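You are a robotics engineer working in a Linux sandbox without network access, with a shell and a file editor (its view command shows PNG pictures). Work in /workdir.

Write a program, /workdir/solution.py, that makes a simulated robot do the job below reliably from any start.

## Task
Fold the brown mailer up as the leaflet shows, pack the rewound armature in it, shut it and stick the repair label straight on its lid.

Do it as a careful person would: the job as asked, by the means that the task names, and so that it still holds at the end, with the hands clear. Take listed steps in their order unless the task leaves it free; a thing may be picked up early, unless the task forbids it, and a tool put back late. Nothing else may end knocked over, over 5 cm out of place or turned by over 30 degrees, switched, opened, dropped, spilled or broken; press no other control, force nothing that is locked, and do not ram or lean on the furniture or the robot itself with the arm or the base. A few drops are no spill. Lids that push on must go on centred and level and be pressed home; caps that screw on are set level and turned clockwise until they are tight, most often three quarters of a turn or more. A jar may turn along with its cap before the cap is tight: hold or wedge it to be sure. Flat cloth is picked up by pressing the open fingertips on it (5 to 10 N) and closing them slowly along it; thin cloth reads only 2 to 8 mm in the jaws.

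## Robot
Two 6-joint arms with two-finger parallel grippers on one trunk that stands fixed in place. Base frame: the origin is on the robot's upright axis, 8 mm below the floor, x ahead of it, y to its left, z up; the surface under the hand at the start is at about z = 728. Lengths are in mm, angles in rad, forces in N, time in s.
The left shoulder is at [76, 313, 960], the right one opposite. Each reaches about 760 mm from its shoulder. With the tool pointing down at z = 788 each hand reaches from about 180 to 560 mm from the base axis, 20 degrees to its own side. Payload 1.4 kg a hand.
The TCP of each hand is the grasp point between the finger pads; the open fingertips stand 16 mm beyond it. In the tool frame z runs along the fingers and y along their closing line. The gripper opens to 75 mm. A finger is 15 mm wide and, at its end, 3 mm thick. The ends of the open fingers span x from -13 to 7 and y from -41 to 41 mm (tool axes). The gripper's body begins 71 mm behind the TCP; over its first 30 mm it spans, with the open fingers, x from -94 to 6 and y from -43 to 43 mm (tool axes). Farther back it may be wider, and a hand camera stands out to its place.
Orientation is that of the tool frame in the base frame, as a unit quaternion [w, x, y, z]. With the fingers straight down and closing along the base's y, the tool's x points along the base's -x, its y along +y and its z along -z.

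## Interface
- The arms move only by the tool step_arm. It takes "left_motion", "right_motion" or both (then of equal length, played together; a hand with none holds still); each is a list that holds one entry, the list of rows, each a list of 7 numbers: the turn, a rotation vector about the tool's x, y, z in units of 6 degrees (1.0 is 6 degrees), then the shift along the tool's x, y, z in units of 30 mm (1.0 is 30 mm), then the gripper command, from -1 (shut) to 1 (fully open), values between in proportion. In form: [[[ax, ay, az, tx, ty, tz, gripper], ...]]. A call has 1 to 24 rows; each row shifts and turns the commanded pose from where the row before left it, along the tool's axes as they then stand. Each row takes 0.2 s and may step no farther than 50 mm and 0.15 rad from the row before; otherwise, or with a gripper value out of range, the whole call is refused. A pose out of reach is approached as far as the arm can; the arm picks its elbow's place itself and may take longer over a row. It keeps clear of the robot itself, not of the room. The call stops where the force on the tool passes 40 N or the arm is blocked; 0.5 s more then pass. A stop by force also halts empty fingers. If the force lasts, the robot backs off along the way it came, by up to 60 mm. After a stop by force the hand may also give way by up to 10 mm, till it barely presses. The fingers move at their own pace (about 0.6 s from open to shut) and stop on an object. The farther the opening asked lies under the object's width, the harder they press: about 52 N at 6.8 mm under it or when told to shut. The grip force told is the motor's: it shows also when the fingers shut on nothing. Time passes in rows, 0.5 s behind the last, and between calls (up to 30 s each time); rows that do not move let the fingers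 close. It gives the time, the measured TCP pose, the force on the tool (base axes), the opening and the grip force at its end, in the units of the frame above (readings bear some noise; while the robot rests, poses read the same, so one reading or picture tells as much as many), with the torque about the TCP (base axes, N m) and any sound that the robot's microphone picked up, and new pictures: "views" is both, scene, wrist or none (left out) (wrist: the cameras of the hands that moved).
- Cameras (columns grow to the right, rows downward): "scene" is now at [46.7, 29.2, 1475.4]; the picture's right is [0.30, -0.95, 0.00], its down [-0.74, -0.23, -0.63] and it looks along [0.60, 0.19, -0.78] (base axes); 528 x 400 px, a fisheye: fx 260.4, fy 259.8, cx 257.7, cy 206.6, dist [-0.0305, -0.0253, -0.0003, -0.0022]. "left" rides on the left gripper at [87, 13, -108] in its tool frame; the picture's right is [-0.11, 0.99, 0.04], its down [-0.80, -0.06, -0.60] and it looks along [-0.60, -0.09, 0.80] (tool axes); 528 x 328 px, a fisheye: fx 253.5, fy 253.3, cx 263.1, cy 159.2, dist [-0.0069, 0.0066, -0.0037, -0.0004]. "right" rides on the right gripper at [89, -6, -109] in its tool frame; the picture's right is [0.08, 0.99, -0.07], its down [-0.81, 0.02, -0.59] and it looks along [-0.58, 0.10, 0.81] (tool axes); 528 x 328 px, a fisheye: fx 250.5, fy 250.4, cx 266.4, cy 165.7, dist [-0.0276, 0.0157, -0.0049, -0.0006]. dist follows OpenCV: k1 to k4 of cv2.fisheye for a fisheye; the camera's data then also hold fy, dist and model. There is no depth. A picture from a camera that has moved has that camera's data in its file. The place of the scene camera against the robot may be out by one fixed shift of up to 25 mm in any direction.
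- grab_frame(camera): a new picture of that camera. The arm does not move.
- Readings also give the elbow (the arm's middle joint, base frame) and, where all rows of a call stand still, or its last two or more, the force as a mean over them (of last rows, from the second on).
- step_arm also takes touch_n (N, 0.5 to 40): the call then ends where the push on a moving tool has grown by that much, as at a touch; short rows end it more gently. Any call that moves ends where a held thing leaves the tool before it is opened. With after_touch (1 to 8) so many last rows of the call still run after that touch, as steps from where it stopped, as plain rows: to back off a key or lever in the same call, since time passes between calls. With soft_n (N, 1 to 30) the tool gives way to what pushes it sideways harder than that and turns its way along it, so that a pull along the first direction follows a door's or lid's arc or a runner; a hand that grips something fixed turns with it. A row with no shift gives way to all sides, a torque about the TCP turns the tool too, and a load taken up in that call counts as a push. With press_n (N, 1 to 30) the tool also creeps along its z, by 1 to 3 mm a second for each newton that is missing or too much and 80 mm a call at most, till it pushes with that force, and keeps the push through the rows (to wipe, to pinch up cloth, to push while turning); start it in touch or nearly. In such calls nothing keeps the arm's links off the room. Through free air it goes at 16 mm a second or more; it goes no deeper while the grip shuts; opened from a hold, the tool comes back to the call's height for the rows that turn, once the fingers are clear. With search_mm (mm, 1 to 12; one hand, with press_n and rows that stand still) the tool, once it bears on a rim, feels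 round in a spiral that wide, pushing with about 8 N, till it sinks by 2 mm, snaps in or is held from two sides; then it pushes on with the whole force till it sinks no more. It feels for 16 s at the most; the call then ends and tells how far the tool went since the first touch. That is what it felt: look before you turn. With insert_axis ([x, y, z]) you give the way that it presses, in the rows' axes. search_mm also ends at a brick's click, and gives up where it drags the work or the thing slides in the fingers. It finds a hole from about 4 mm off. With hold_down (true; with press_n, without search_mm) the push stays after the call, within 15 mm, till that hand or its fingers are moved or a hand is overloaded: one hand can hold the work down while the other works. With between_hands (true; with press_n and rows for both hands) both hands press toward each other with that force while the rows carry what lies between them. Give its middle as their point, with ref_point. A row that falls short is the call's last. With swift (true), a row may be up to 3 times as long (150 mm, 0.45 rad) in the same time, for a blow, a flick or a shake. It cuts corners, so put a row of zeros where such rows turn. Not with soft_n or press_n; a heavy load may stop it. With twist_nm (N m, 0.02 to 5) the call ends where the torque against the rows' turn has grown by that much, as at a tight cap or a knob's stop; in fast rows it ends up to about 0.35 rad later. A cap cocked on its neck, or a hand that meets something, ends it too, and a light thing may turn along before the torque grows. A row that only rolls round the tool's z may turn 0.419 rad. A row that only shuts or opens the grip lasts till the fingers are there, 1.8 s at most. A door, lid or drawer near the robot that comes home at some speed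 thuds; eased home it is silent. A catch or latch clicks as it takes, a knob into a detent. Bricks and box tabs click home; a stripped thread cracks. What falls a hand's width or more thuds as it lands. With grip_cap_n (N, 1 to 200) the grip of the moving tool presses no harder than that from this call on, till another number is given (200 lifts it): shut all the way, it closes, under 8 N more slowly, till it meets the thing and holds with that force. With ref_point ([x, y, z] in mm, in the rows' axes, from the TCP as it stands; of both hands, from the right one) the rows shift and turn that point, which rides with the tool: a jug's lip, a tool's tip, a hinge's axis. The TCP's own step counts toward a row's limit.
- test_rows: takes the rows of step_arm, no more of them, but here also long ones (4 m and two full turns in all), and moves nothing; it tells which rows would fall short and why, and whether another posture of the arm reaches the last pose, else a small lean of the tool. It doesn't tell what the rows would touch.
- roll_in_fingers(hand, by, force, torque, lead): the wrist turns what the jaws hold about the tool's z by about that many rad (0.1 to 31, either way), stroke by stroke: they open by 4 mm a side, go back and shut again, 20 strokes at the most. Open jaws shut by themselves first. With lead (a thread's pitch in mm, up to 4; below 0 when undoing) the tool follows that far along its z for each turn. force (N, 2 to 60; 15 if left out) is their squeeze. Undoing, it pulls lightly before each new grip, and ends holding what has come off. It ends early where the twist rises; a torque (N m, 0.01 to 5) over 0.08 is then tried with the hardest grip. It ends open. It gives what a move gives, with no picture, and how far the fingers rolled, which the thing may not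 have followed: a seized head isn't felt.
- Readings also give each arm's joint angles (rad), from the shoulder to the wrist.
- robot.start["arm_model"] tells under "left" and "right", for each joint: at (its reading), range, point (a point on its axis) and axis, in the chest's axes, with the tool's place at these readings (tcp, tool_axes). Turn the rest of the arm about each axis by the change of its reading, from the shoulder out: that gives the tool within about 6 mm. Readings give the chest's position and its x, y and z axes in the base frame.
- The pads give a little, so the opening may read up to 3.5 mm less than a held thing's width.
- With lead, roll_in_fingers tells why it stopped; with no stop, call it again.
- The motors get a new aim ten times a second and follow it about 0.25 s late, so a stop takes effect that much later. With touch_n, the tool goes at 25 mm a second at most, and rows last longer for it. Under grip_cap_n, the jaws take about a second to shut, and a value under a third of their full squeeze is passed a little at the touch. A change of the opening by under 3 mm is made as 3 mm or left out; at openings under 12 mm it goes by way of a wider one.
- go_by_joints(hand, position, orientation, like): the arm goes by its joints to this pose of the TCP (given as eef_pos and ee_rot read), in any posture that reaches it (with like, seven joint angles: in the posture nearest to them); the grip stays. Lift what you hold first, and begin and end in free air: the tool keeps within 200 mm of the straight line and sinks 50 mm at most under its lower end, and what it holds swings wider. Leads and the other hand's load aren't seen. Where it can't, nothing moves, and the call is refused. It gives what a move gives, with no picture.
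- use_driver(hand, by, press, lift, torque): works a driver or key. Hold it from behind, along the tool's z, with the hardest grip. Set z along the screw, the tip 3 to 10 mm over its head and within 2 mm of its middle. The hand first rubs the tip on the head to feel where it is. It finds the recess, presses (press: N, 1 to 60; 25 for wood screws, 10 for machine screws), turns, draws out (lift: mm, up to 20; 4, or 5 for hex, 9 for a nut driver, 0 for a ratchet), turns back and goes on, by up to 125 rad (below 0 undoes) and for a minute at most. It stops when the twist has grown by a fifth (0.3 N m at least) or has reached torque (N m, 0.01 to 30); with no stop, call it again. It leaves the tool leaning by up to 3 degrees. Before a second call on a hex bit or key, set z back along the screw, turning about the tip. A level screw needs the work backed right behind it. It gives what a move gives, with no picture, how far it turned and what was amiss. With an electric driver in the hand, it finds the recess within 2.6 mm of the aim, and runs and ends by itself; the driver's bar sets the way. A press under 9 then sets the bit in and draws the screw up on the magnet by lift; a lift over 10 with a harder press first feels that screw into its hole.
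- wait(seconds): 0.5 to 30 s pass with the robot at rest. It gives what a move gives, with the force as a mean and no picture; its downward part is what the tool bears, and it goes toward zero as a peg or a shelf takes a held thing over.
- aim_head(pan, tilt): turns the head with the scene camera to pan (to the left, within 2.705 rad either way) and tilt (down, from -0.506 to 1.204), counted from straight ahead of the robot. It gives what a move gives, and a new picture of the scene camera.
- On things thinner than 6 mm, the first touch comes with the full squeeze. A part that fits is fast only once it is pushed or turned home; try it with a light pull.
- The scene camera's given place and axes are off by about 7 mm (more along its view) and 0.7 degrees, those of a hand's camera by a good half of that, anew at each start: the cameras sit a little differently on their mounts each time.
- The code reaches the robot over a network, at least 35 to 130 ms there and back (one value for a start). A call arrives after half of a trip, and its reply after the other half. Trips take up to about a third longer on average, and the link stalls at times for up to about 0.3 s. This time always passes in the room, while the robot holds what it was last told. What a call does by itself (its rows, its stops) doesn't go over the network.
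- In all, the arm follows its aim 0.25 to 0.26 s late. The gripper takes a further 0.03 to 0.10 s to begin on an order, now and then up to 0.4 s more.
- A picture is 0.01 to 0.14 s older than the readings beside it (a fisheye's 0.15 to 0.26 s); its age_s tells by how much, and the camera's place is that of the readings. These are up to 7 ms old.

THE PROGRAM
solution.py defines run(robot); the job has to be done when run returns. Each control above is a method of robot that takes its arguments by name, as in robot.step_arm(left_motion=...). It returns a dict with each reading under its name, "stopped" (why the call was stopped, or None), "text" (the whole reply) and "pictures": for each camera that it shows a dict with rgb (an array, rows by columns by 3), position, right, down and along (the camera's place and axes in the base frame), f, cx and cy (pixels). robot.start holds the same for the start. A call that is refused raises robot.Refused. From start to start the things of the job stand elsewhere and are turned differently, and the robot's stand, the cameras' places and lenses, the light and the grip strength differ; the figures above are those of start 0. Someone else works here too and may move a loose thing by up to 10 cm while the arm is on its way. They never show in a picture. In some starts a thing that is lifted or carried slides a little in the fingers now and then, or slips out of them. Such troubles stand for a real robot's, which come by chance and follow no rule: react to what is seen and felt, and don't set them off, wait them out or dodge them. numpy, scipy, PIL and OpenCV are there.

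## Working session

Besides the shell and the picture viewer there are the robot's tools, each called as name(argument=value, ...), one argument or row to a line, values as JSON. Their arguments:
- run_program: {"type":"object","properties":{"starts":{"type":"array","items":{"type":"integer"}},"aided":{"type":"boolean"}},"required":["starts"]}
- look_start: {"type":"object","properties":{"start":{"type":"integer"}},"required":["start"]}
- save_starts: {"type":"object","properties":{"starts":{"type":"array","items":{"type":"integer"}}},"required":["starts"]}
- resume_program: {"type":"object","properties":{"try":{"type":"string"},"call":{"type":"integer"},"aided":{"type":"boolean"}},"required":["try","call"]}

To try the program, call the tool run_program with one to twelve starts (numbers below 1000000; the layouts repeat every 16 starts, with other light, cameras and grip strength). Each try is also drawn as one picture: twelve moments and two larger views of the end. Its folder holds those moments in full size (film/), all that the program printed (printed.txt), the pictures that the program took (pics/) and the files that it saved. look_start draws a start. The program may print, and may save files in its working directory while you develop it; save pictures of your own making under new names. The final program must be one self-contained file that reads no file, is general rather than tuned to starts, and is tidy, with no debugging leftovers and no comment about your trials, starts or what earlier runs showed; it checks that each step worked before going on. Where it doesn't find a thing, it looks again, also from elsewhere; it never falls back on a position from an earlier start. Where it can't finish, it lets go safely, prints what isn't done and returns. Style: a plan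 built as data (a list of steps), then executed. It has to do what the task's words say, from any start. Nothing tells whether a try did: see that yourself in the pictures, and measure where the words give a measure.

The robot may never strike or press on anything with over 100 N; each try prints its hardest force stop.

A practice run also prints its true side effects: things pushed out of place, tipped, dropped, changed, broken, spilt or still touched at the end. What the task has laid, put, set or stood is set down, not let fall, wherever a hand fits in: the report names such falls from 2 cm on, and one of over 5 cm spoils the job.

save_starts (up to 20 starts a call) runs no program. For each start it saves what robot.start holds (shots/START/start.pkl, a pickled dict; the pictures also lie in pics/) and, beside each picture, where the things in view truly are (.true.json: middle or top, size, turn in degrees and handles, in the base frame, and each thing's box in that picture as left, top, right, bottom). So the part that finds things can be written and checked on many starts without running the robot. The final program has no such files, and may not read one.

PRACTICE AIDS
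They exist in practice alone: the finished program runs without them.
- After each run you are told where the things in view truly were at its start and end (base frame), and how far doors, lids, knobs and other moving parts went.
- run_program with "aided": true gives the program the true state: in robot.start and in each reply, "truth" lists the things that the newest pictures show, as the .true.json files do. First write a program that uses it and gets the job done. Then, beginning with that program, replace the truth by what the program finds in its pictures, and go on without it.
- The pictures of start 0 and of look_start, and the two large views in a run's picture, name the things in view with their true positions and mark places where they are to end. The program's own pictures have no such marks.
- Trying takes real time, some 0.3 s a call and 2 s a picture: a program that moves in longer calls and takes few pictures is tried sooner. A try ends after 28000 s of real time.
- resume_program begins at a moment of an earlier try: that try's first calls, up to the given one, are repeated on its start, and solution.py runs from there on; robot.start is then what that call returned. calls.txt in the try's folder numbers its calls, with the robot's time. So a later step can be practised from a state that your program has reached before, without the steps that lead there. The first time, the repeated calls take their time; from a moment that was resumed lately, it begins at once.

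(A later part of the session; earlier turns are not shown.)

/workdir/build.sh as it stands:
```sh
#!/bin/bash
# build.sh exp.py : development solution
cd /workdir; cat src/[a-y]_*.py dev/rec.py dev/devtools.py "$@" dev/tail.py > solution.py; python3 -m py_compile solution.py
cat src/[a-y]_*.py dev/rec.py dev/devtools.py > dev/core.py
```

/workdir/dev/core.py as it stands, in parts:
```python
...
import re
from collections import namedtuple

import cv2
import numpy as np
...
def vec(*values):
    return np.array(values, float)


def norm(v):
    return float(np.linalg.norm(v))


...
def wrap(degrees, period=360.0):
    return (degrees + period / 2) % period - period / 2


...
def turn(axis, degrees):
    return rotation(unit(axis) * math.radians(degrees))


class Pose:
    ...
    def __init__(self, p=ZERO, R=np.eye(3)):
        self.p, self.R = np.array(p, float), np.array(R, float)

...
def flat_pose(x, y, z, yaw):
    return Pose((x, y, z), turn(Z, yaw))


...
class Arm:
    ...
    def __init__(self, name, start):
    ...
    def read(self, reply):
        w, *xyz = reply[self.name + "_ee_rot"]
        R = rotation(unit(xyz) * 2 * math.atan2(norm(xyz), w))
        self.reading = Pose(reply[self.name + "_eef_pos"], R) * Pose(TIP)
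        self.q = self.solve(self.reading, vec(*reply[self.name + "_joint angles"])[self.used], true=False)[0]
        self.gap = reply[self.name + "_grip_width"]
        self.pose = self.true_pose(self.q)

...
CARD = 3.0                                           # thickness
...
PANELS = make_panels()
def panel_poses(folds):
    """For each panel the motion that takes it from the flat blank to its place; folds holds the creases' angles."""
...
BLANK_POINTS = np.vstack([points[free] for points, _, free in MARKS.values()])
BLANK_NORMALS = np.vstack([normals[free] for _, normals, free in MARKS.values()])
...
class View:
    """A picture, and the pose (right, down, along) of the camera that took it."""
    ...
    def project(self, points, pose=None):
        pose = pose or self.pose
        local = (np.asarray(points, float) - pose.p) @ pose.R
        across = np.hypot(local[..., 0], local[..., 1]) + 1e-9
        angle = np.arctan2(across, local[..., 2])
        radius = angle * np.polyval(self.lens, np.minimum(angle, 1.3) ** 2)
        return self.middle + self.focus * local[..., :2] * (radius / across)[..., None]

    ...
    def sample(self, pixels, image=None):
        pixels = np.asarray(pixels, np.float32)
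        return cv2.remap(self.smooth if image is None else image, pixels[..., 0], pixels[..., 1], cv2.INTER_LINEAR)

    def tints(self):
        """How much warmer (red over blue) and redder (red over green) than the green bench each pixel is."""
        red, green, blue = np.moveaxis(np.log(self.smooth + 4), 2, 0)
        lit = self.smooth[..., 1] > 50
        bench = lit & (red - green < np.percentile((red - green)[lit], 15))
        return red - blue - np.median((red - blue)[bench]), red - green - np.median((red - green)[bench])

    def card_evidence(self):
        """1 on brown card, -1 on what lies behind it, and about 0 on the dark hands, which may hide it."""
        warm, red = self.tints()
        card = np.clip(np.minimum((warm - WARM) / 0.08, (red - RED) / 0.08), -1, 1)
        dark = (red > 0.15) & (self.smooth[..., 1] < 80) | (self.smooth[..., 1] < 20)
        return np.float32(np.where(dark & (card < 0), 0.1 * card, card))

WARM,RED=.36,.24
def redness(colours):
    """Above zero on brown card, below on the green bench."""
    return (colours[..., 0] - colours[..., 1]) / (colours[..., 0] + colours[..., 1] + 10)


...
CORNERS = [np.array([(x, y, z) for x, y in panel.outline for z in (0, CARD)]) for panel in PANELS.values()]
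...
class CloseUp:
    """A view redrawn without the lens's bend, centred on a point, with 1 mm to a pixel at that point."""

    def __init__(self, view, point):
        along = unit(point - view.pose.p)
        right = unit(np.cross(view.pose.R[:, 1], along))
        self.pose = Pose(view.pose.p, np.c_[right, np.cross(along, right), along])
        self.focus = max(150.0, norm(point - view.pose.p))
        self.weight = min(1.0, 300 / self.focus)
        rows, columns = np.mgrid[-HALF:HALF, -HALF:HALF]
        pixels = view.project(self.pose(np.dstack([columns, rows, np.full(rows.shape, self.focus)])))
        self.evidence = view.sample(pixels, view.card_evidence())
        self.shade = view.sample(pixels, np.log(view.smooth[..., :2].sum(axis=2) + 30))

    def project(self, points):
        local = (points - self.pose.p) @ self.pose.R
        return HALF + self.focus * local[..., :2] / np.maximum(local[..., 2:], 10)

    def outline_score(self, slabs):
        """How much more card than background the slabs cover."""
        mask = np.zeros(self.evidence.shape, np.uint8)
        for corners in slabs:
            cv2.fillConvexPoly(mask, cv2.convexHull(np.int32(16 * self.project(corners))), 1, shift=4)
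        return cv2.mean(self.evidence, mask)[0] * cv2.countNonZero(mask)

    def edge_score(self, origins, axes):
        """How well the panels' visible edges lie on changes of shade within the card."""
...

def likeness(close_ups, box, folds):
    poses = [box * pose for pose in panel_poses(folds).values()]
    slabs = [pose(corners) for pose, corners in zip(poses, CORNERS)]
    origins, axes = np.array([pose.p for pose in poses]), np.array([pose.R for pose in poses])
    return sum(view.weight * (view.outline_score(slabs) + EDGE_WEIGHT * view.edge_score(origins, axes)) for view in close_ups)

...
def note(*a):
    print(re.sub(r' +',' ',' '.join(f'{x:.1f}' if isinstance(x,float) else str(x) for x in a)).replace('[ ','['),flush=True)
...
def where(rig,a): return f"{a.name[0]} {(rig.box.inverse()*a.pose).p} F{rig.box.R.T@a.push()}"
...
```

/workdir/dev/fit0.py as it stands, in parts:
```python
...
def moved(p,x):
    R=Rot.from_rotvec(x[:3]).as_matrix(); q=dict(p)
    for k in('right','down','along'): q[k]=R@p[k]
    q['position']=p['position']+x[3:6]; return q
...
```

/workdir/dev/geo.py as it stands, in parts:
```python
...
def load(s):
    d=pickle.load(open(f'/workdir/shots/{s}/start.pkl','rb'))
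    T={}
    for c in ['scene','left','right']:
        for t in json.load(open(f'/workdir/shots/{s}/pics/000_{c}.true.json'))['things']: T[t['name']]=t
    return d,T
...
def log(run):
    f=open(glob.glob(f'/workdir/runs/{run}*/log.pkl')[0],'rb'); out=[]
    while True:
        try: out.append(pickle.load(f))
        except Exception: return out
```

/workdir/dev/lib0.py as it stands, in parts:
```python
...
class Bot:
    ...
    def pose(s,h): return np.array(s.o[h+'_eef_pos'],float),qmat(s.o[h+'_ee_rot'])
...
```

```bash
cd /workdir && cat dev/top16.py dev/evfit.py dev/mkset.py; ls runs | tail -80 | tr '\n' ' '; ls shots cal tmp
```

```text
import sys; sys.path.insert(0,'dev')
from geo import *
ims=[]
for s in range(16):
    d,T=load(s); p=d['pictures']['scene']; z=T['brown mailer']['centre'][2]
    k=3.6; ys=np.arange(700,-700,-k); xs=np.arange(1000,0,-k)
    G=np.stack(np.broadcast_arrays(xs[:,None],ys[None],z),-1)
    uv=project(p,G).astype(np.float32); im=cv2.remap(p['rgb'],uv[...,0],uv[...,1],1)[...,::-1].copy()
    P=lambda x,y:(int((700-y)/k),int((1000-x)/k))
    for x in (200,400,600,800): cv2.line(im,P(x,700),P(x,-700),(255,255,0),1)
    for y in (-300,0,300): cv2.line(im,P(0,y),P(1000,y),(255,255,0),1)
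    cv2.putText(im,str(s),(4,20),0,.7,(0,255,255),2); ims.append(im)
cv2.imwrite('tmp/m.png',np.vstack([np.hstack(ims[i:i+4]) for i in range(0,16,4)]))
import sys,time; sys.path.insert(0,'/workdir/dev')
import core; from core import *
D=pickle.load(open('/workdir/tmp/set7.pkl','rb')); rng=np.random.default_rng(1)
W={'front':(55,110),'back':(55,110)}; E={(e,s):(-10,120) for e in('front ear','back ear') for s in(1,-1)}; WG={('wing',1):(-5,115),('wing',-1):(-5,115)}
cases=[(2,{'front':(0,90),'back':(0,50)}),(14,W),(19,W),(29,{**W,**E}),(43,{**W,**E}),(58,{('outer',1):(20,92),('top',1):(30,100),('inner',1):(30,110)}),(72,{'lid':(-10,10)}),(82,WG),(102,WG),(106,{**WG,'lid':(-5,40),'tuck':(0,90)}),(124,{'lid':(40,95)})]
for ew in map(float,sys.argv[1:]):
  core.EDGE_WEIGHT=ew
  for i,ranges in cases:
    run,V,c,yaw,f=D[i]; box=flat_pose(c[0],c[1],722.8,yaw); vs=[]
    for cam,pic,p,R in V:
        v=View(pic); v.pose=Pose(p,R)
        if cam!='scene': vs.append(v)
    g=flat_pose(c[0]+rng.uniform(-8,8),c[1]+rng.uniform(-8,8),722.8,yaw+rng.uniform(-4,4)); f0={**f,**{k:np.mean(r) for k,r in ranges.items()}}
    t=time.time(); b,ff=fit_mailer(vs,g,f0,ranges)
    note(i,time.time()-t,'|',box.inverse()(b.p)[:2],b.yaw-yaw,np.array([ff[k]-f[k] for k in ranges]))
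"""dataset of looks (views + truth) from old start-7 runs"""
import sys; sys.path.insert(0,'/workdir/dev')
from core import *
import geo
NAMES={'front wall':'front','back wall':'back','lid':'lid','tuck flap':'tuck'}
for s,n in ((-1,'left'),(1,'right')):
    for a,b in (('outer wall','outer'),('wall top','top'),('inner wall','inner'),('front ear','front ear'),('back ear','back ear'),('lid wing','wing')): NAMES[n+' '+a]=(b,s)
if __name__=='__main__':
  errs,p,yaw=pickle.load(open('/workdir/cal/7.pkl','rb')); out=[]; folds={}
  for run in ('032','037','038','059','060','062','063','065','075'):
    L=geo.log(run); arms={h:Arm(h,geo.load(7)[0]) for h in('left','right')}
    for a,e in zip(arms.values(),errs): a.errors=e
    last=L[0][2] if 'left_eef_pos' in L[0][2] else None; grp=[]
    for n,k,o,t in L[1:]+[('x',{},{},'')]:
        if n=='grab_frame': grp.append((k['camera'],o)); continue
        if len(grp)==3 and last:
            T={t['name']:t for c,o_ in grp for t in o_.get('truth',[])}; V=[]
            for nm,t in T.items():
                if 'now' in t: folds[NAMES[nm[13:]]]=t['now']
            for c,o_ in grp:
                v=View(o_['pictures'][c]); P=v.told
                if c in arms: a=arms[c]; a.read(last); P=mounted(a.pose,a.reading.inverse()*v.told,a.errors['camera'])
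                V.append((c,o_['pictures'][c],P.p,P.R))
            m=T.get('brown mailer')
            if m and m['tilt']<1: out.append((run,V,m['centre'],m['yaw'],dict(folds)))
        grp=[]
        if 'left_eef_pos' in o: last=o
  print(len(out)); pickle.dump(out,open('/workdir/tmp/set7.pkl','wb'))
  for i,o in enumerate(out): print(i,o[0],o[2][:2],o[3],' '.join(str(int(o[4].get(k,0))) for k in NAMES.values()))
002_start6 003_start7 004_start7 005_start7 006_start7 007_start2 008_start7 009_start7 010_start7 011_start7 012_start7 013_start7 014_start7 015_start7 016_start7 017_start7 018_start7 019_start7 020_start7 021_start7 022_start7 023_start7 024_start7 025_start7 026_start7 027_start7 028_start7 029_start7 030_start7 031_start7 032_start7 033_start7 034_start7 035_start7 036_start7 037_start7 038_start7 039_start7 040_start7 041_start7 042_start7 043_start7 044_start7 045_start7 046_start7 047_start7 048_start7 049_start7 050_start7 051_start7 052_start7 053_start7 054_start7 055_start7 056_start7 057_start7 058_start7 059_start7 060_start7 061_start7 062_start7 063_start7 064_start7 065_start7 066_start7 067_start7 068_start7 069_start7 070_start7 071_start7 072_start7 073_start7 074_start7 075_start7 cal:
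7.pkl
ajar.pkl
b45.pkl
b90.pkl
f90.pkl
flat.pkl
front.pkl
low-1.pkl
low1.pkl
side.pkl
tips.pkl
w0.pkl
w1.pkl
w2.pkl
w3.pkl
w4.pkl
x1.pkl
x10.pkl
x11.pkl
x12.pkl
x13.pkl
x2.pkl
x3.pkl
x4.pkl
x5.pkl
x6.pkl
x7.pkl
x8.pkl
x8b.pkl
x9.pkl
y1.pkl
y2.pkl
y3.pkl
y4.pkl
y5.pkl
y6.pkl
z1.pkl
z2.pkl

shots:
0
1
10
11
12
13
14
15
2
3
4
5
6
7
8
9

tmp:
D.pkl
a.png
all0.png
all1.png
b.png
m.png
o.txt
r.py
set7.pkl
```

```bash
cd /workdir && python3 dev/top16.py && python3 - <<'E'
import sys; sys.path.insert(0,'dev')
import geo
d,T=geo.load(0)
for k,v in T.items():
    if 'mailer ' not in k: print(k,v)
print(d.keys())
for s in range(16):
    d,T=geo.load(s); print(s,[(k,[int(x) for x in v.get('centre',v.get('top',[0]))]) for k,v in T.items() if 'mailer' not in k and 'armature' not in k and 'label' not in k], d['left_eef_pos'], d['right_eef_pos'])
E
```

```text
brown mailer {'name': 'brown mailer', 'centre': [391.0, 82.0, 729.0], 'size': [196.0, 93.0, 3.0], 'yaw': 83.0, 'tilt': 0, 'foot_top_z': [728.0, 731.0], 'box': [284, 90, 408, 165]}
rewound armature {'name': 'rewound armature', 'centre': [510.0, 301.0, 746.0], 'size': [155.0, 36.0, 36.0], 'yaw': -170.0, 'tilt': 0, 'foot_top_z': [728.0, 764.0], 'box': [413, 162, 437, 218]}
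repair label {'name': 'repair label', 'centre': [393.0, -305.0, 803.0], 'size': [70.0, 66.0, 0.0], 'yaw': -73.0, 'tilt': 0, 'foot_top_z': [803.0, 804.0], 'box': [60, 123, 116, 179]}
label feeder {'name': 'label feeder', 'centre': [441.0, -290.0, 765.0], 'size': [120.0, 118.0, 75.0], 'yaw': -73.0, 'tilt': 0, 'foot_top_z': [728.0, 803.0], 'box': [64, 116, 165, 221]}
dict_keys(['stopped', 'text', 'time_s', 'left_eef_pos', 'left_ee_rot', 'left_force', 'left_ft_torque', 'left_grip_width', 'left_grasp_force', 'left_joint angles', 'left_elbow', 'right_eef_pos', 'right_ee_rot', 'right_force', 'right_ft_torque', 'right_grip_width', 'right_grasp_force', 'right_joint angles', 'right_elbow', 'chest position', 'chest axes', 'head pan, tilt', 'pictures', 'arm_model'])
0 [] [240.9, 486.6, 1005.9] [324.8, -81.3, 943.0]
1 [] [247.7, 482.2, 972.4] [273.6, -449.6, 964.5]
2 [] [232.8, 499.2, 985.5] [284.7, -427.0, 964.4]
3 [] [301.3, 144.1, 1013.9] [316.8, -102.2, 943.2]
4 [] [347.5, 189.7, 929.3] [355.5, -172.7, 929.2]
5 [] [270.8, 8.1, 938.3] [182.6, -532.6, 976.8]
6 [] [267.9, 591.3, 925.7] [377.8, -458.2, 922.3]
7 [] [368.2, 144.1, 938.5] [340.0, -197.5, 975.1]
8 [] [323.3, 81.2, 943.2] [356.4, -263.8, 942.9]
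9 [] [223.7, 610.8, 932.5] [393.0, -410.3, 927.6]
10 [] [296.9, 151.0, 1008.3] [322.7, -92.2, 945.4]
11 [] [183.7, 527.8, 1004.5] [309.2, -377.5, 970.9]
12 [('salvaged wire skein', [644, 682, 732])] [296.6, 559.4, 941.7] [281.9, -437.5, 1007.3]
13 [] [280.0, 184.7, 1014.4] [362.6, -155.2, 931.5]
14 [] [365.6, 467.9, 936.3] [227.9, -503.4, 1005.4]
15 [] [213.1, 514.4, 966.8] [272.0, -39.9, 984.7]
```

View /workdir/tmp/m.png

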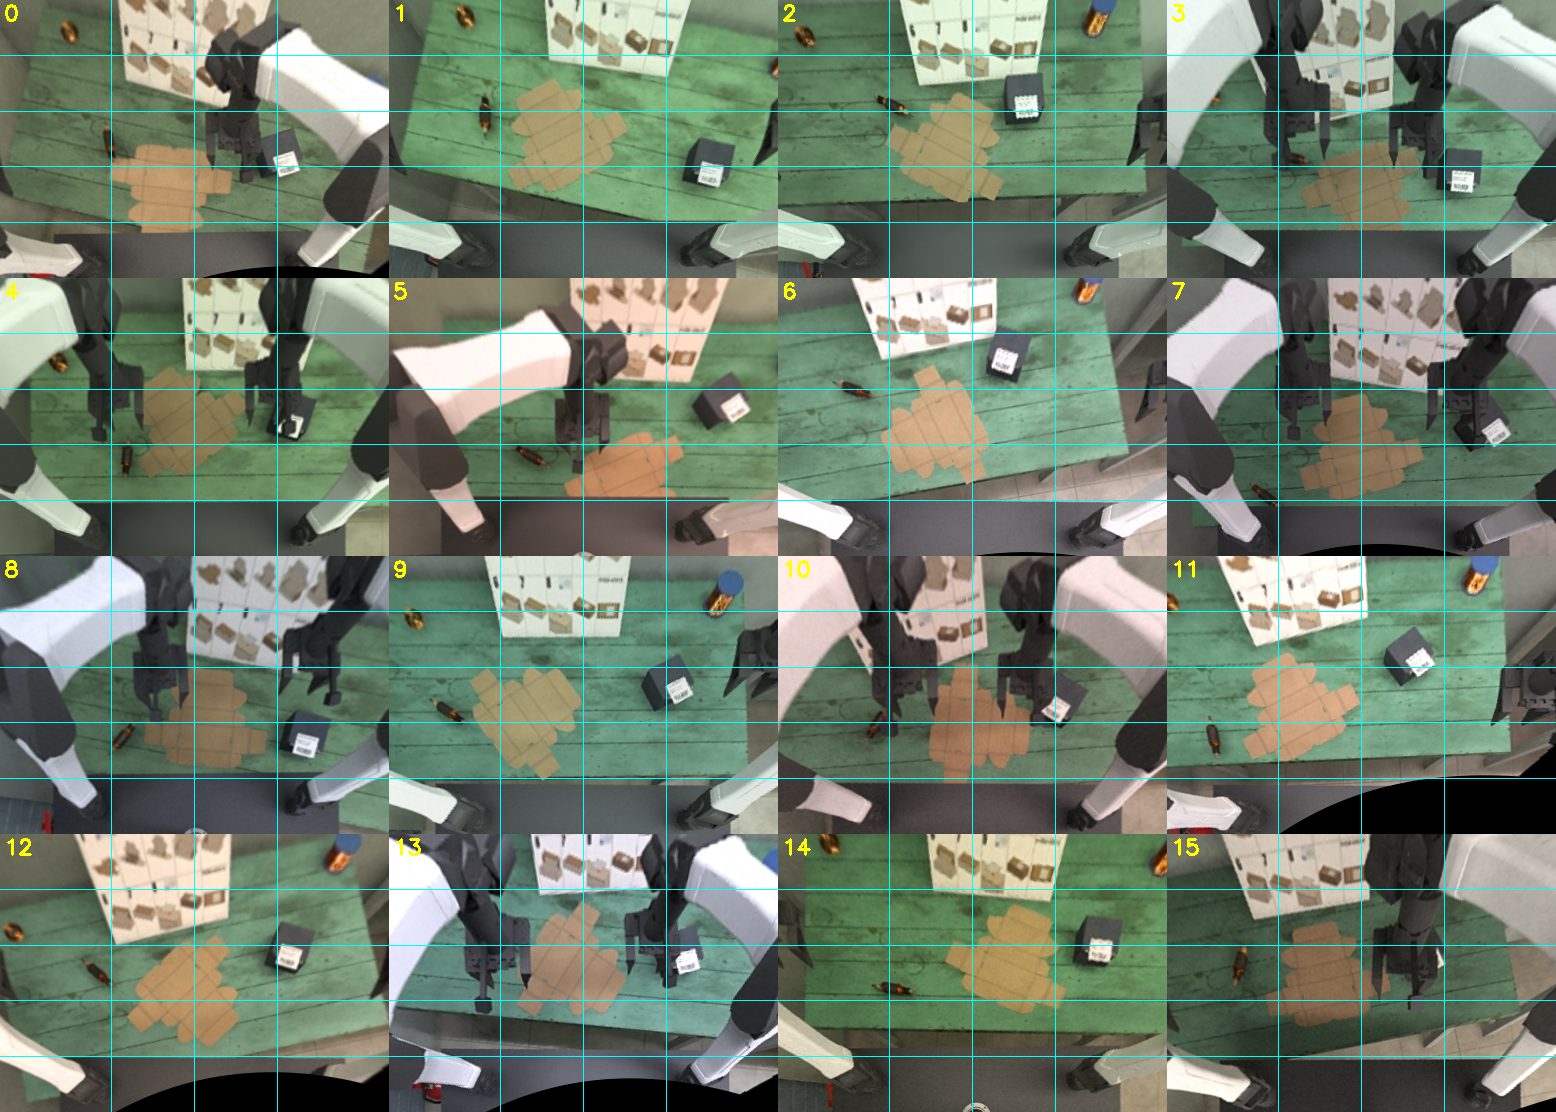

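save_starts(
  starts=[16,17,18,19,20,21,22,23,24,25,26,27,28,29,30,31],
)

```text
shots/16: start.pkl, pics/000_scene.true.json, pics/000_right.true.json, pics/000_left.true.json
shots/17: start.pkl, pics/000_scene.true.json, pics/000_right.true.json, pics/000_left.true.json
shots/18: start.pkl, pics/000_scene.true.json, pics/000_right.true.json, pics/000_left.true.json
shots/19: start.pkl, pics/000_scene.true.json, pics/000_right.true.json, pics/000_left.true.json
shots/20: start.pkl, pics/000_scene.true.json, pics/000_right.true.json, pics/000_left.true.json
shots/21: start.pkl, pics/000_scene.true.json, pics/000_right.true.json, pics/000_left.true.json
shots/22: start.pkl, pics/000_scene.true.json, pics/000_right.true.json, pics/000_left.true.json
shots/23: start.pkl, pics/000_scene.true.json, pics/000_right.true.json, pics/000_left.true.json
shots/24: start.pkl, pics/000_scene.true.json, pics/000_right.true.json, pics/000_left.true.json
shots/25: start.pkl, pics/000_scene.true.json, pics/000_right.true.json, pics/000_left.true.json
shots/26: start.pkl, pics/000_scene.true.json, pics/000_right.true.json, pics/000_left.true.json
shots/27: start.pkl, pics/000_scene.true.json, pics/000_right.true.json, pics/000_left.true.json
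shots/28: start.pkl, pics/000_scene.true.json, pics/000_right.true.json, pics/000_left.true.json
shots/29: start.pkl, pics/000_scene.true.json, pics/000_right.true.json, pics/000_left.true.json
shots/30: start.pkl, pics/000_scene.true.json, pics/000_right.true.json, pics/000_left.true.json
shots/31: start.pkl, pics/000_scene.true.json, pics/000_right.true.json, pics/000_left.true.json
```

```bash
cd /workdir && python3 - <<'E'
import sys,pickle; sys.path.insert(0,'dev')
import geo,numpy as np
np.set_printoptions(precision=3,suppress=True)
for s in (0,16,1,17,2,18,7,23,9,25):
    d,T=geo.load(s); print(s,[([int(x) for x in v['centre']],[int(x) for x in v['size']],int(v['yaw'])) for k,v in T.items() if 'mailer ' not in k])
print({tuple(v['size']) for s in range(32) for k,v in geo.load(s)[1].items() if 'mailer ' not in k})
for e in pickle.load(open('cal/7.pkl','rb'))[0]: print(e)
E
```

```text
0 [([391, 82, 729], [196, 93, 3], 83), ([510, 301, 746], [155, 36, 36], -170), ([393, -305, 803], [70, 66, 0], -73), ([441, -290, 765], [120, 118, 75], -73)]
16 [([391, 82, 729], [196, 93, 3], 83), ([510, 301, 746], [155, 36, 36], -170), ([393, -305, 803], [70, 66, 0], -73), ([441, -290, 765], [120, 118, 75], -73)]
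1 [([443, 70, 726], [196, 93, 3], -62), ([551, 355, 742], [155, 36, 36], 0), ([325, -393, 800], [70, 66, 0], -102), ([374, -403, 762], [120, 118, 75], -102)]
17 [([443, 70, 726], [196, 93, 3], -62), ([551, 355, 742], [155, 36, 36], 0), ([325, -393, 800], [70, 66, 0], -102), ([374, -403, 762], [120, 118, 75], -102)]
2 [([406, 101, 727], [196, 93, 3], -117), ([595, 276, 743], [155, 36, 36], 64), ([546, -177, 801], [70, 66, 0], -86)]
18 [([406, 101, 727], [196, 93, 3], -117), ([595, 276, 743], [155, 36, 36], 64), ([546, -177, 801], [70, 66, 0], -86)]
7 [([335, 4, 724], [196, 93, 3], -75), ([213, 337, 741], [155, 36, 36], 52), ([413, -435, 798], [70, 66, 0], -54)]
23 [([335, 4, 724], [196, 93, 3], -75), ([213, 337, 741], [155, 36, 36], 52), ([413, -435, 798], [70, 66, 0], -54)]
9 [([410, 242, 717], [196, 93, 3], -143), ([445, 472, 734], [155, 36, 36], -124), ([492, -316, 791], [70, 66, 0], -62), ([536, -292, 753], [120, 118, 75], -62)]
25 [([410, 242, 717], [196, 93, 3], -143), ([445, 472, 734], [155, 36, 36], -124), ([492, -316, 791], [70, 66, 0], -62), ([536, -293, 753], [120, 118, 75], -62)]
{(196.0, 93.0, 3.0), (70.0, 66.0, 0.0), (120.0, 118.0, 75.0), (155.0, 36.0, 36.0), (65.0, 62.0, 17.0)}
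{'zero': array([ 0.003,  0.004,  0.004, -0.03 ,  0.031,  0.022]), 'sag': array([0.   , 0.   , 0.001, 0.007, 0.003, 0.   ]), 'play': array([-0.   ,  0.   ,  0.   ,  0.002,  0.001,  0.002]), 'shift': array([-4.987, -2.049,  0.859]), 'stand': array([ 0.   , -0.012, -0.   , -0.402,  0.105, -0.049]), 'camera': array([-0.002, -0.001, -0.001, -2.25 ,  1.629,  2.368])}
{'zero': array([ 0.002, -0.004, -0.004, -0.081, -0.012, -0.022]), 'sag': array([0.   , 0.001, 0.002, 0.004, 0.007, 0.001]), 'play': array([-0.   , -0.   , -0.   ,  0.001,  0.001,  0.006]), 'shift': array([-16.004,   0.56 ,   5.558]), 'stand': array([ 0.004, -0.011,  0.   , -0.796, -3.664, -4.744]), 'camera': array([-0.005, -0.001,  0.   , -2.987, -0.853, -1.435])}
```

```bash
cd /workdir && python3 - <<'E'
import re
s=open('src/d_vision.py').read()
a=s.index('    def tints(self)'); b=s.index('def redness(')
s=s[:a]+'''    @cached_property
    def tints(self):
        """How much warmer (red over blue), redder (red over green) and lighter than the green bench each pixel is."""
        red, green, blue = np.moveaxis(np.log(self.smooth + 4), 2, 0)
        lit = self.smooth[..., 1] > 50
        bench = lit & (red - green < np.percentile((red - green)[lit], 15))
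        return [tint - np.median(tint[bench]) for tint in (red - blue, red - green, green)]


# Evidence of a stuff in a view: 1 where it shows, -1 where it does not.

def all_of(*tests):
    return np.float32(np.clip(np.minimum.reduce(tests), -1, 1))


def card(view):
    """About 0 on the dark hands, which may hide the card."""
    warm, red, _ = view.tints
    brown = all_of((warm - 0.36) / 0.08, (red - 0.24) / 0.08)
    dark = (red > 0.15) & (view.smooth[..., 1] < 80) | (view.smooth[..., 1] < 20)
    return np.where(dark & (brown < 0), 0.1 * brown, brown)


def not_bench(view):
    return all_of((view.tints[1] - 0.22) / 0.1)


def copper(view):
    warm, red, _ = view.tints
    return all_of((warm - 0.5) / 0.2, (red - 0.45) / 0.15)


def paper(view):
    warm, red, light = view.tints
    return all_of((light + 0.05) / 0.2, (red - 0.2) / 0.08, (0.5 - warm) / 0.1)


def dark_grey(view):
    _, red, light = view.tints
    return all_of((-0.25 - light) / 0.15, (red - 0.12) / 0.1)


'''+s[b:]
open('src/d_vision.py','w').write(s)
s=open('src/a_base.py').read().replace('from collections import namedtuple\n','from collections import namedtuple\nfrom functools import cached_property\n')
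open('src/a_base.py','w').write(s)
s=open('src/e_track.py').read()
s=s.replace('def __init__(self, view, point):','def __init__(self, view, point, stuff=card):').replace('view.card_evidence()','stuff(view)')
a=s.index('def likeness(')
s=s[:a]+'''def climb(score, best, low, high, steps):
    """The values between low and high that score best: by sweeps, then by a cloud of trials that shrinks."""
    for k in 2 * list(range(len(best))):
        trials = np.tile(best, (int((high[k] - low[k]) / steps[k]) + 2, 1))
        trials[1:, k] = np.linspace(low[k], high[k], len(trials) - 1)
        best = max(trials, key=score)
    dice, spread = np.random.default_rng(0), np.diag((0.6 * steps) ** 2)
    for _ in range(12):
        trials = dice.multivariate_normal(best, spread, 24)
        elite = np.array(sorted(trials, key=score)[-5:])
        spread = 0.6 * spread + 0.4 * (elite - best).T @ (elite - best) / len(elite)
        best = elite.mean(axis=0)
    return best


def likeness(close_ups, box, folds):
    poses = [box * pose for pose in panel_poses(folds).values()]
    slabs = [pose(corners) for pose, corners in zip(poses, CORNERS)]
    origins, axes = np.array([pose.p for pose in poses]), np.array([pose.R for pose in poses])
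    return sum(view.weight * (view.outline_score(slabs) + 10 * view.edge_score(origins, axes)) for view in close_ups)


def fit_mailer(views, box, folds, ranges, reach=12.0):
    """The mailer's pose and folds that explain the views best; ranges names the creases that may have moved."""
    close_ups = [CloseUp(view, box((0, 10, 45))) for view in views]

    def unpack(x):
        return flat_pose(x[-3], x[-2], box.p[2], x[-1]), {**folds, **dict(zip(ranges, x))}

    place, slack = vec(*box.p[:2], box.yaw), vec(reach, reach, reach / 2)
    low, high = np.array([*ranges.values(), *zip(place - slack, place + slack)]).T
    guess = np.clip(vec(*(folds.get(name, 0) for name in ranges), *place), low, high)
    steps = vec(*[3] * len(ranges), 3, 3, 1.5)
    return unpack(climb(lambda x: likeness(close_ups, *unpack(x)), guess, low, high, steps))


'''
open('src/e_track.py','w').write(s)
E
cat > src/f_things.py <<'E'
# ---------------------------------------------------------------- finding the things

CELL = 4.0
GRID = np.dstack(np.meshgrid(np.arange(0, 900, CELL), np.arange(-760, 760, CELL), indexing="ij"))
FEEDER_HEIGHT = 75.0
CORE = 18.0                                          # the armature's greatest radius


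def oblong(x0, x1, half_width):
    return [(x0, -half_width), (x1, -half_width), (x1, half_width), (x0, half_width)]


LABEL = oblong(-33, 33, 35)                          # x leads from the label's foot to its head
FEEDER = oblong(-9, 109, 60)                         # in the label's frame

# How a thing looks from above: its height, and patches of (stuff, weight, outlines, outlines left out).
BLANK_LOOK = CARD, [(card, 1.0, [panel.outline for panel in PANELS.values()], [])]
ARMATURE_LOOK = CORE, [(not_bench, 0.35, [oblong(-40, 38, 14), oblong(38, 58, 8)], []),
                       (not_bench, -0.4, [oblong(-95, 95, 40)], [oblong(-50, 65, 24), oblong(-80, 80, 12)]),
                       (copper, 0.25, [oblong(-40, -30, 10), oblong(26, 36, 10)], [])]
LABEL_LOOK = FEEDER_HEIGHT, [(paper, 0.4, [oblong(-28, 28, 30)], []),
                             (dark_grey, 0.4, [oblong(-5, 105, 56)], [oblong(-40, 40, 42)]),
                             (not_bench, -0.2, [oblong(0, 130, 100)], [oblong(-40, 115, 80)])]


def top_view(view, image, z):
    return view.sample(view.project(np.dstack([GRID, np.full(GRID.shape[:2], z)])), image)


def paint(shape, outlines, origin):
    """A mask of the outlines on a grid of cells whose first one lies at origin."""
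    mask = np.zeros(shape, np.uint8)
    for outline in outlines:
        cv2.fillPoly(mask, [np.int32(16 * (np.array(outline)[:, :2] - origin)[:, ::-1] / CELL)], 1, shift=4)
    return mask


def spot(view, look, level, yaws=range(-180, 180, 5)):
    """The pose on the bench at which a thing best fits the view, and how well, from -1 to 1."""
    height, patches = look
    half = int(max(norm(corner) for patch in patches for outline in patch[2] for corner in outline) / CELL) + 1
    maps = {stuff: np.pad(top_view(view, stuff(view), level + height), half) for stuff, *_ in patches}
    found = []
    for yaw in yaws:
        scores = 0
        for stuff, weight, *outlines in patches:
            inside, left_out = (paint([2 * half + 1] * 2, [outline @ turn(Z, -yaw)[:2, :2] for outline in part],
                                      -half * CELL) for part in outlines)
            mask = np.float32(inside > left_out)
            scores = scores + cv2.matchTemplate(maps[stuff], mask, cv2.TM_CCORR) * weight / mask.sum()
        cell = np.unravel_index(scores.argmax(), scores.shape)
        found.append((flat_pose(*GRID[cell], level, yaw), scores[cell]))
    return max(found, key=lambda item: item[1])


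E
touch exp/none.py; echo 'def run(robot): pass' > exp/none.py; ./build.sh exp/none.py
cat > dev/evspot.py <<'E'
import sys,time; sys.path.insert(0,'/workdir/dev')
from core import *
import geo
for s in range(32):
    d,T=geo.load(s); T={**geo.load((s+16)%32)[1],**T}; v=View(d['pictures']['scene']); o=[]; t=time.time()
    for n,look,dy in (('brown mailer',BLANK_LOOK,0),('rewound armature',ARMATURE_LOOK,0),('repair label',LABEL_LOOK,90)):
        p,sc=spot(v,look,720); o+=[f'| {sc:.2f}',(p.p[:2]-T[n]['centre'][:2]).round().astype(int),int(wrap(p.yaw-T[n]['yaw']-dy))]
    note(s,*o)
print(time.time()-t)
E
python3 dev/evspot.py
```

```text
0 | 0.48 [-19 6] 2 | 0.63 [-18 7] 5 | 0.51 [443 149] -167
1 | 0.40 [21 -14] 2 | 0.82 [25 -7] -180 | 0.88 [15 -19] 2
2 | 0.48 [10 3] -3 | 0.78 [17 8] -179 | 0.61 [-262 217] 161
3 | 0.72 [-24 -17] 0 | 0.51 [-26 -16] -167 | 0.71 [-248 683] -96
4 | 0.37 [-6 -9] 0 | 0.79 [-4 -22] 6 | 0.64 [236 109] -126
5 | 0.51 [16 -4] 1 | 0.92 [21 -7] -180 | 0.85 [12 0] 6
6 | 0.83 [2 -15] -1 | 0.86 [6 -18] -6 | 0.83 [-7 -11] -2
7 | 0.91 [-3 -4] 0 | 0.69 [-1 -1] -177 | 0.81 [-5 3] 9
8 | 0.82 [29 7] 1 | 0.84 [26 0] 0 | 0.61 [502 -42] -114
9 | 0.90 [-18 6] -2 | 0.82 [355 -944] 74 | 0.92 [-32 12] 7
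10 | 0.92 [3 -10] 0 | 0.72 [6 -9] -180 | 0.76 [-326 635] -58
11 | 0.88 [-11 19] 2 | 0.83 [-3 21] 4 | 0.95 [-17 25] 3
12 | 0.87 [3 -17] 2 | 0.78 [9 -20] 0 | 0.93 [3 -9] -3
13 | 0.82 [35 -3] -3 | 0.47 [-259 -118] -23 | 0.80 [29 4] 30
14 | 0.92 [42 -6] -2 | 0.92 [34 -8] 0 | 0.96 [40 -6] 3
15 | 0.82 [-17 -11] -2 | 0.96 [-16 -17] 1 | 0.64 [346 218] -121
16 | -0.06 [-391 182] -48 | 0.64 [10 -17] 5 | 0.58 [-293 -131] 58
17 | 0.73 [29 -6] 2 | 0.79 [213 -1043] -15 | 0.46 [23 -7] 2
18 | 0.95 [22 -5] 2 | 0.94 [25 4] -179 | 0.84 [26 -11] 6
19 | 0.80 [12 -1] 0 | 0.90 [18 1] 178 | 0.73 [-216 739] -81
20 | 0.82 [2 -21] 0 | 0.61 [8 -18] -174 | 0.74 [-308 -131] 114
21 | 0.32 [8 -4] 1 | 0.81 [17 -7] -180 | 0.72 [4 -4] 1
22 | 0.87 [6 -11] -1 | 0.76 [14 -10] -6 | 0.65 [-515 521] -67
23 | 0.88 [9 24] 0 | 0.77 [583 -853] -117 | 0.68 [415 139] -126
24 | -0.04 [-323 343] -134 | 0.84 [-6 -8] 0 | 0.82 [-10 -10] 1
25 | 0.67 [-10 10] -2 | 0.77 [371 -932] 59 | 0.40 [-260 448] 152
26 | 0.73 [3 2] 0 | 0.51 [6 7] 5 | 0.70 [250 475] 142
27 | 0.52 [-3 -21] 2 | 0.65 [-3 -19] -1 | 0.60 [-137 337] -127
28 | 0.34 [-25 -9] 2 | 0.67 [-15 -12] -5 | 0.91 [-25 -9] -3
29 | 0.85 [-5 -11] -3 | 0.95 [-7 -10] 2 | 0.68 [-7 4] 45
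30 | 0.78 [-14 22] -2 | 0.79 [-10 32] 0 | 0.61 [-16 22] -7
31 | 0.71 [7 5] -2 | 0.71 [4 -9] 1 | 0.78 [2 10] 4
0.58302903175354
```

```bash
cd /workdir && python3 - <<'E'
import sys; sys.path.insert(0,'dev')
from core import *
import geo
ims=[]
for s in (16,17,21,23,24,25,27,28,4):
    d,T=geo.load(s); im=d['pictures']['scene']['rgb'][20:340,40:500,::-1].copy(); cv2.putText(im,str(s),(4,20),0,.7,(0,255,255),2); ims.append(im)
cv2.imwrite('tmp/m.png',np.vstack([np.hstack(ims[i:i+3]) for i in range(0,9,3)]))
E
```

```text
(no output)
```

View /workdir/tmp/m.png

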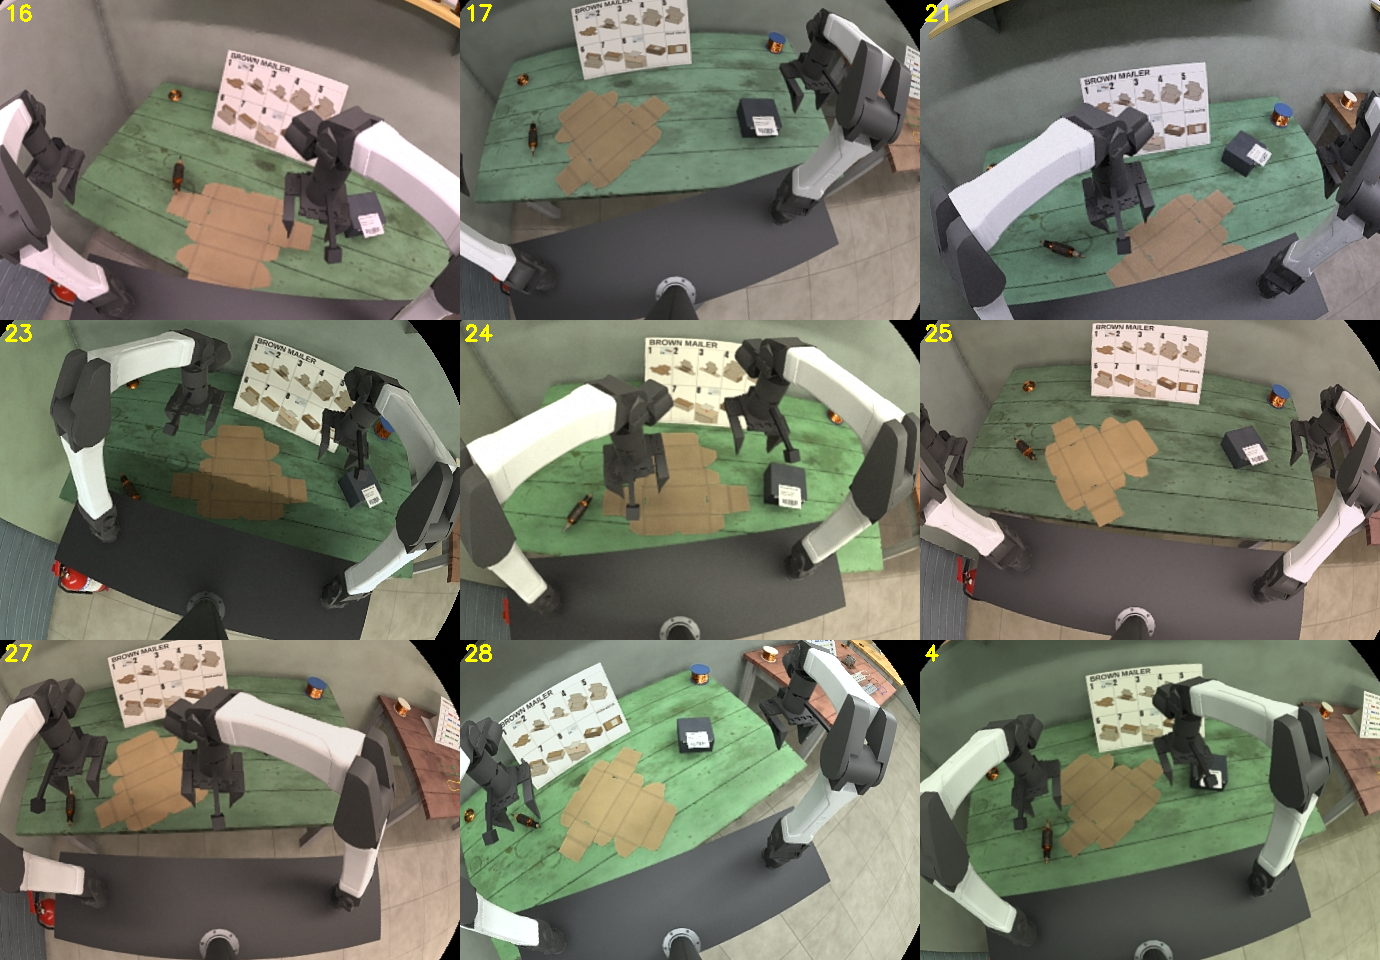

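```bash
cd /workdir && cat > dev/col.py <<'E'
import sys; sys.path.insert(0,'/workdir/dev')
from core import *
import geo
np.set_printoptions(precision=0)
def chroma(v):
    r,g,b=np.moveaxis(np.log(v.smooth+4),2,0); return np.dstack([r-b,r-g,g]).astype(np.float32)
def brown(v):
    w,r,_=v.tints; return all_of((w-.22)/.1,(r-.2)/.1)
LOOK=CARD,[(brown,1,BLANK_LOOK[1][0][2],[])]
for s in range(32):
    d,T=geo.load(s); v=View(d['pictures']['scene']); p,sc=spot(v,LOOK,720); C=chroma(v)
    med=lambda P:np.median(v.sample(v.project(P)[None],C)[0],0)
    cd=med(p(BLANK_POINTS-15*BLANK_NORMALS)); S=v.sample(v.project(p(BLANK_POINTS+15*BLANK_NORMALS))[None],C)[0]; be=np.median(S[S[:,1]<np.median(S[:,1])],0)
    pl=med(np.array([(x,y,893) for x in (90,110,130) for y in range(-150,150,10)]))
    note(s,int(100*sc),int(norm(p.p[:2]-T['brown mailer']['centre'][:2])),'card',100*(cd-pl),'bench',100*(be-pl),'plate',100*pl[:2],int(np.exp(pl[2])))
E
python3 dev/col.py | tr -d '.'
python3 - <<'E'
import sys; sys.path.insert(0,'dev')
from core import *
import geo
ims=[]
for s,c in ((16,'right'),(19,'left'),(20,'right'),(21,'left'),(23,'left'),(24,'right'),(26,'left'),(29,'right'),(31,'right')):
    d,T=geo.load(s); im=d['pictures'][c]['rgb'][...,::-1].copy(); cv2.putText(im,str(s),(4,20),0,.7,(0,255,255),2); ims.append(im)
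cv2.imwrite('tmp/m.png',np.vstack([np.hstack(ims[i:i+3]) for i in range(0,9,3)]))
E
```

```text
0 79 19 card [45 17 44] bench [4 -20 22] plate [9 4] 95
1 96 25 card [43 16 52] bench [4 -25 57] plate [0 -6] 95
2 93 14 card [43 15 45] bench [2 -21 35] plate [-1 -8] 97
3 75 23 card [43 16 45] bench [-3 -25 54] plate [-5 -6] 74
4 84 14 card [47 16 45] bench [7 -23 50] plate [3 -5] 75
5 45 20 card [41 14 44] bench [-14 -40 55] plate [20 15] 83
6 92 15 card [43 15 45] bench [-9 -30 42] plate [0 4] 109
7 95 5 card [47 15 46] bench [-7 -33 33] plate [0 5] 70
8 90 29 card [55 18 41] bench [8 -23 38] plate [-13 -3] 74
9 94 18 card [44 13 50] bench [-12 -30 43] plate [-7 -6] 92
10 94 10 card [49 20 49] bench [-6 -28 46] plate [10 10] 73
11 93 20 card [46 23 511] bench [-10 -31 510] plate [0 0] 1
12 92 18 card [46 16 60] bench [-14 -29 60] plate [13 7] 80
13 87 35 card [46 17 32] bench [-12 -31 34] plate [-11 -0] 105
14 96 42 card [51 13 61] bench [-8 -39 52] plate [16 5] 81
15 88 20 card [44 18 75] bench [-7 -28 62] plate [8 5] 48
16 77 22 card [41 14 37] bench [6 -25 33] plate [8 13] 96
17 95 29 card [41 13 44] bench [-1 -22 54] plate [-0 3] 79
18 97 23 card [49 16 48] bench [-10 -29 47] plate [0 -3] 100
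19 81 16 card [49 18 45] bench [-2 -33 41] plate [2 2] 77
20 78 21 card [52 17 88] bench [-2 -28 73] plate [3 -1] 42
21 32 21 card [34 11 41] bench [-3 -26 55] plate [-7 1] 83
22 92 14 card [42 15 44] bench [-11 -24 31] plate [4 -2] 110
23 94 27 card [55 20 76] bench [3 -26 47] plate [1 -3] 47
24 60 14 card [38 14 43] bench [3 -27 52] plate [9 0] 84
25 85 14 card [46 13 43] bench [3 -20 25] plate [10 9] 93
26 89 7 card [41 16 59] bench [-3 -23 45] plate [-15 -8] 96
27 64 17 card [45 15 52] bench [4 -22 41] plate [14 9] 73
28 90 26 card [47 14 50] bench [6 -27 55] plate [-4 -4] 103
29 90 11 card [49 16 86] bench [-0 -26 82] plate [-5 3] 44
30 75 26 card [52 18 47] bench [1 -24 39] plate [-7 1] 77
31 74 7 card [30 6 521] bench [-28 -36 513] plate [0 0] 1
```

View /workdir/tmp/m.png

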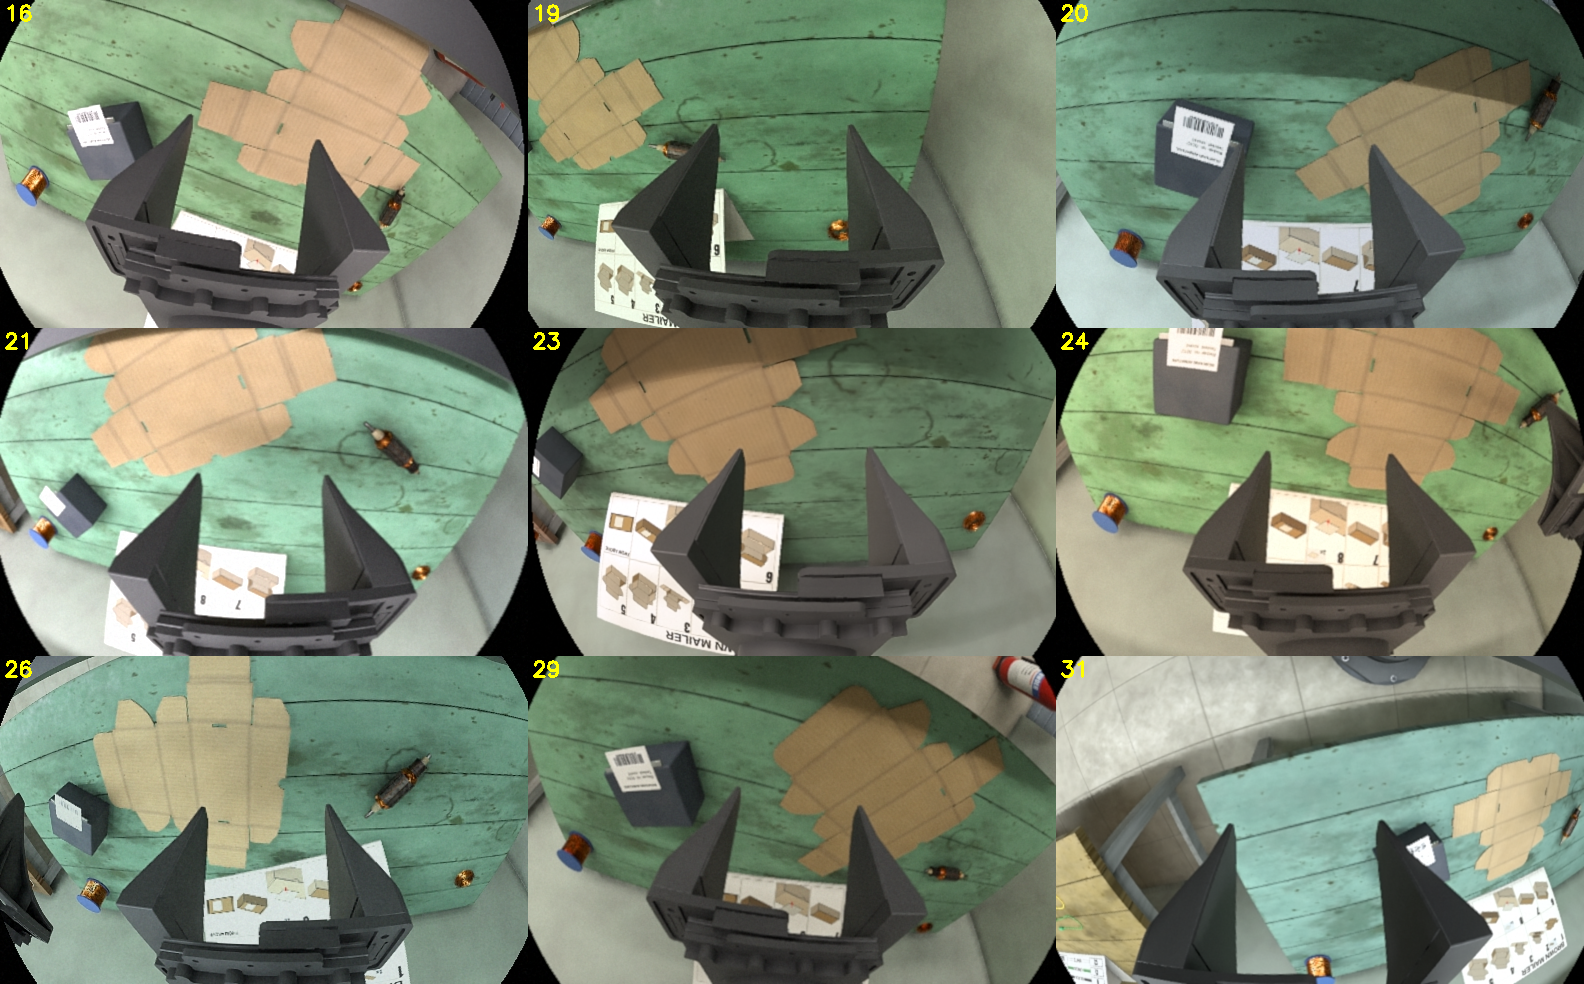

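```bash
cd /workdir && python3 - <<'E'
s=open('src/d_vision.py').read()
a=s.index('    @cached_property'); b=s.index('def redness(')
s=s[:a]+'''    @cached_property
    def tints(self):
        """For each pixel how much warmer (red over blue) and redder (red over green) it is than the robot's grey,
        which shows at the foot of every picture, and how much lighter than the green bench."""
        red, green, blue = np.moveaxis(np.log(self.smooth + 4), 2, 0)
        grey = np.s_[-30:, red.shape[1] // 2 - 50:red.shape[1] // 2 + 50]
        warm, red = (tint - np.median(tint[grey]) for tint in (red - blue, red - green))
        return warm, red, green - np.median(green[red <= max(-0.15, np.percentile(red, 2))])


# Evidence of a stuff in a view: 1 where it shows, -1 where it does not.

def all_of(*tests):
    return np.float32(np.clip(np.minimum.reduce(tests), -1, 1))


def card(view):
    """About 0 on the dark hands, which may hide the card."""
    warm, red, light = view.tints
    brown = all_of((warm - 0.22) / 0.08, (red + 0.06) / 0.08)
    return np.where((red > -0.13) & (light < -0.45) & (brown < 0), 0.1 * brown, brown)


def not_bench(view):
    return all_of((view.tints[1] + 0.12) / 0.08)


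def copper(view):
    warm, red, _ = view.tints
    return all_of((warm - 0.4) / 0.2, (red - 0.15) / 0.15)


def paper(view):
    warm, red, light = view.tints
    return all_of((light + 0.05) / 0.2, (red + 0.12) / 0.06, (0.27 - warm) / 0.08)


def dark_grey(view):
    _, red, light = view.tints
    return all_of((-0.3 - light) / 0.15, (red + 0.2) / 0.08)


'''+s[b:]
open('src/d_vision.py','w').write(s)
E
./build.sh exp/none.py
cat > dev/col.py <<'E'
import sys; sys.path.insert(0,'/workdir/dev')
from core import *
import geo
np.set_printoptions(precision=0); R={'card':[],'bench':[],'label':[],'feeder':[]}
for s in range(32):
  d,T=geo.load(s)
  for c in ('left','right'):
    v=View(d['pictures'][c]); C=np.dstack(v.tints).astype(np.float32)
    med=lambda P:np.median(v.sample(v.project(P)[None],C)[0],0)
    p,sc=spot(v,BLANK_LOOK,720)
    if sc>.6:
        S=v.sample(v.project(p(BLANK_POINTS+15*BLANK_NORMALS))[None],C)[0]
        R['card'].append(med(p(BLANK_POINTS-15*BLANK_NORMALS))); R['bench'].append(np.median(S[S[:,1]<np.median(S[:,1])],0))
    p,sc=spot(v,LABEL_LOOK,720)
    if 'repair label' in T and norm(p.p[:2]-T['repair label']['centre'][:2])<45:
        R['label'].append(med(p([(x,y,75) for x in range(-25,26,5) for y in range(-25,26,5)]))); R['feeder'].append(med(p([(x,y,75) for x in range(50,95,5) for y in range(-45,46,5)])))
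for k,v in R.items(): print(k,len(v),*(100*np.percentile(v,(0,10,50,90,100),axis=0).T))
E
python3 dev/col.py
```

```text
card 49 [18. 35. 40. 46. 51.] [ 1. 13. 15. 17. 21.] [-57. -12.   2.  19.  22.]
bench 49 [-18. -13.  -3.   4.   9.] [-36. -31. -24. -17.   0.] [-30.  -7.   1.   7.  15.]
label 30 [-10.  -9.  -2.   4.   6.] [-6. -5. -1.  3.  4.] [15. 26. 40. 56. 73.]
feeder 30 [-16. -13. -10.  -1.   4.] [-11.  -9.  -6.  -3.  -1.] [-123. -111.  -73.  -43.  -35.]
```

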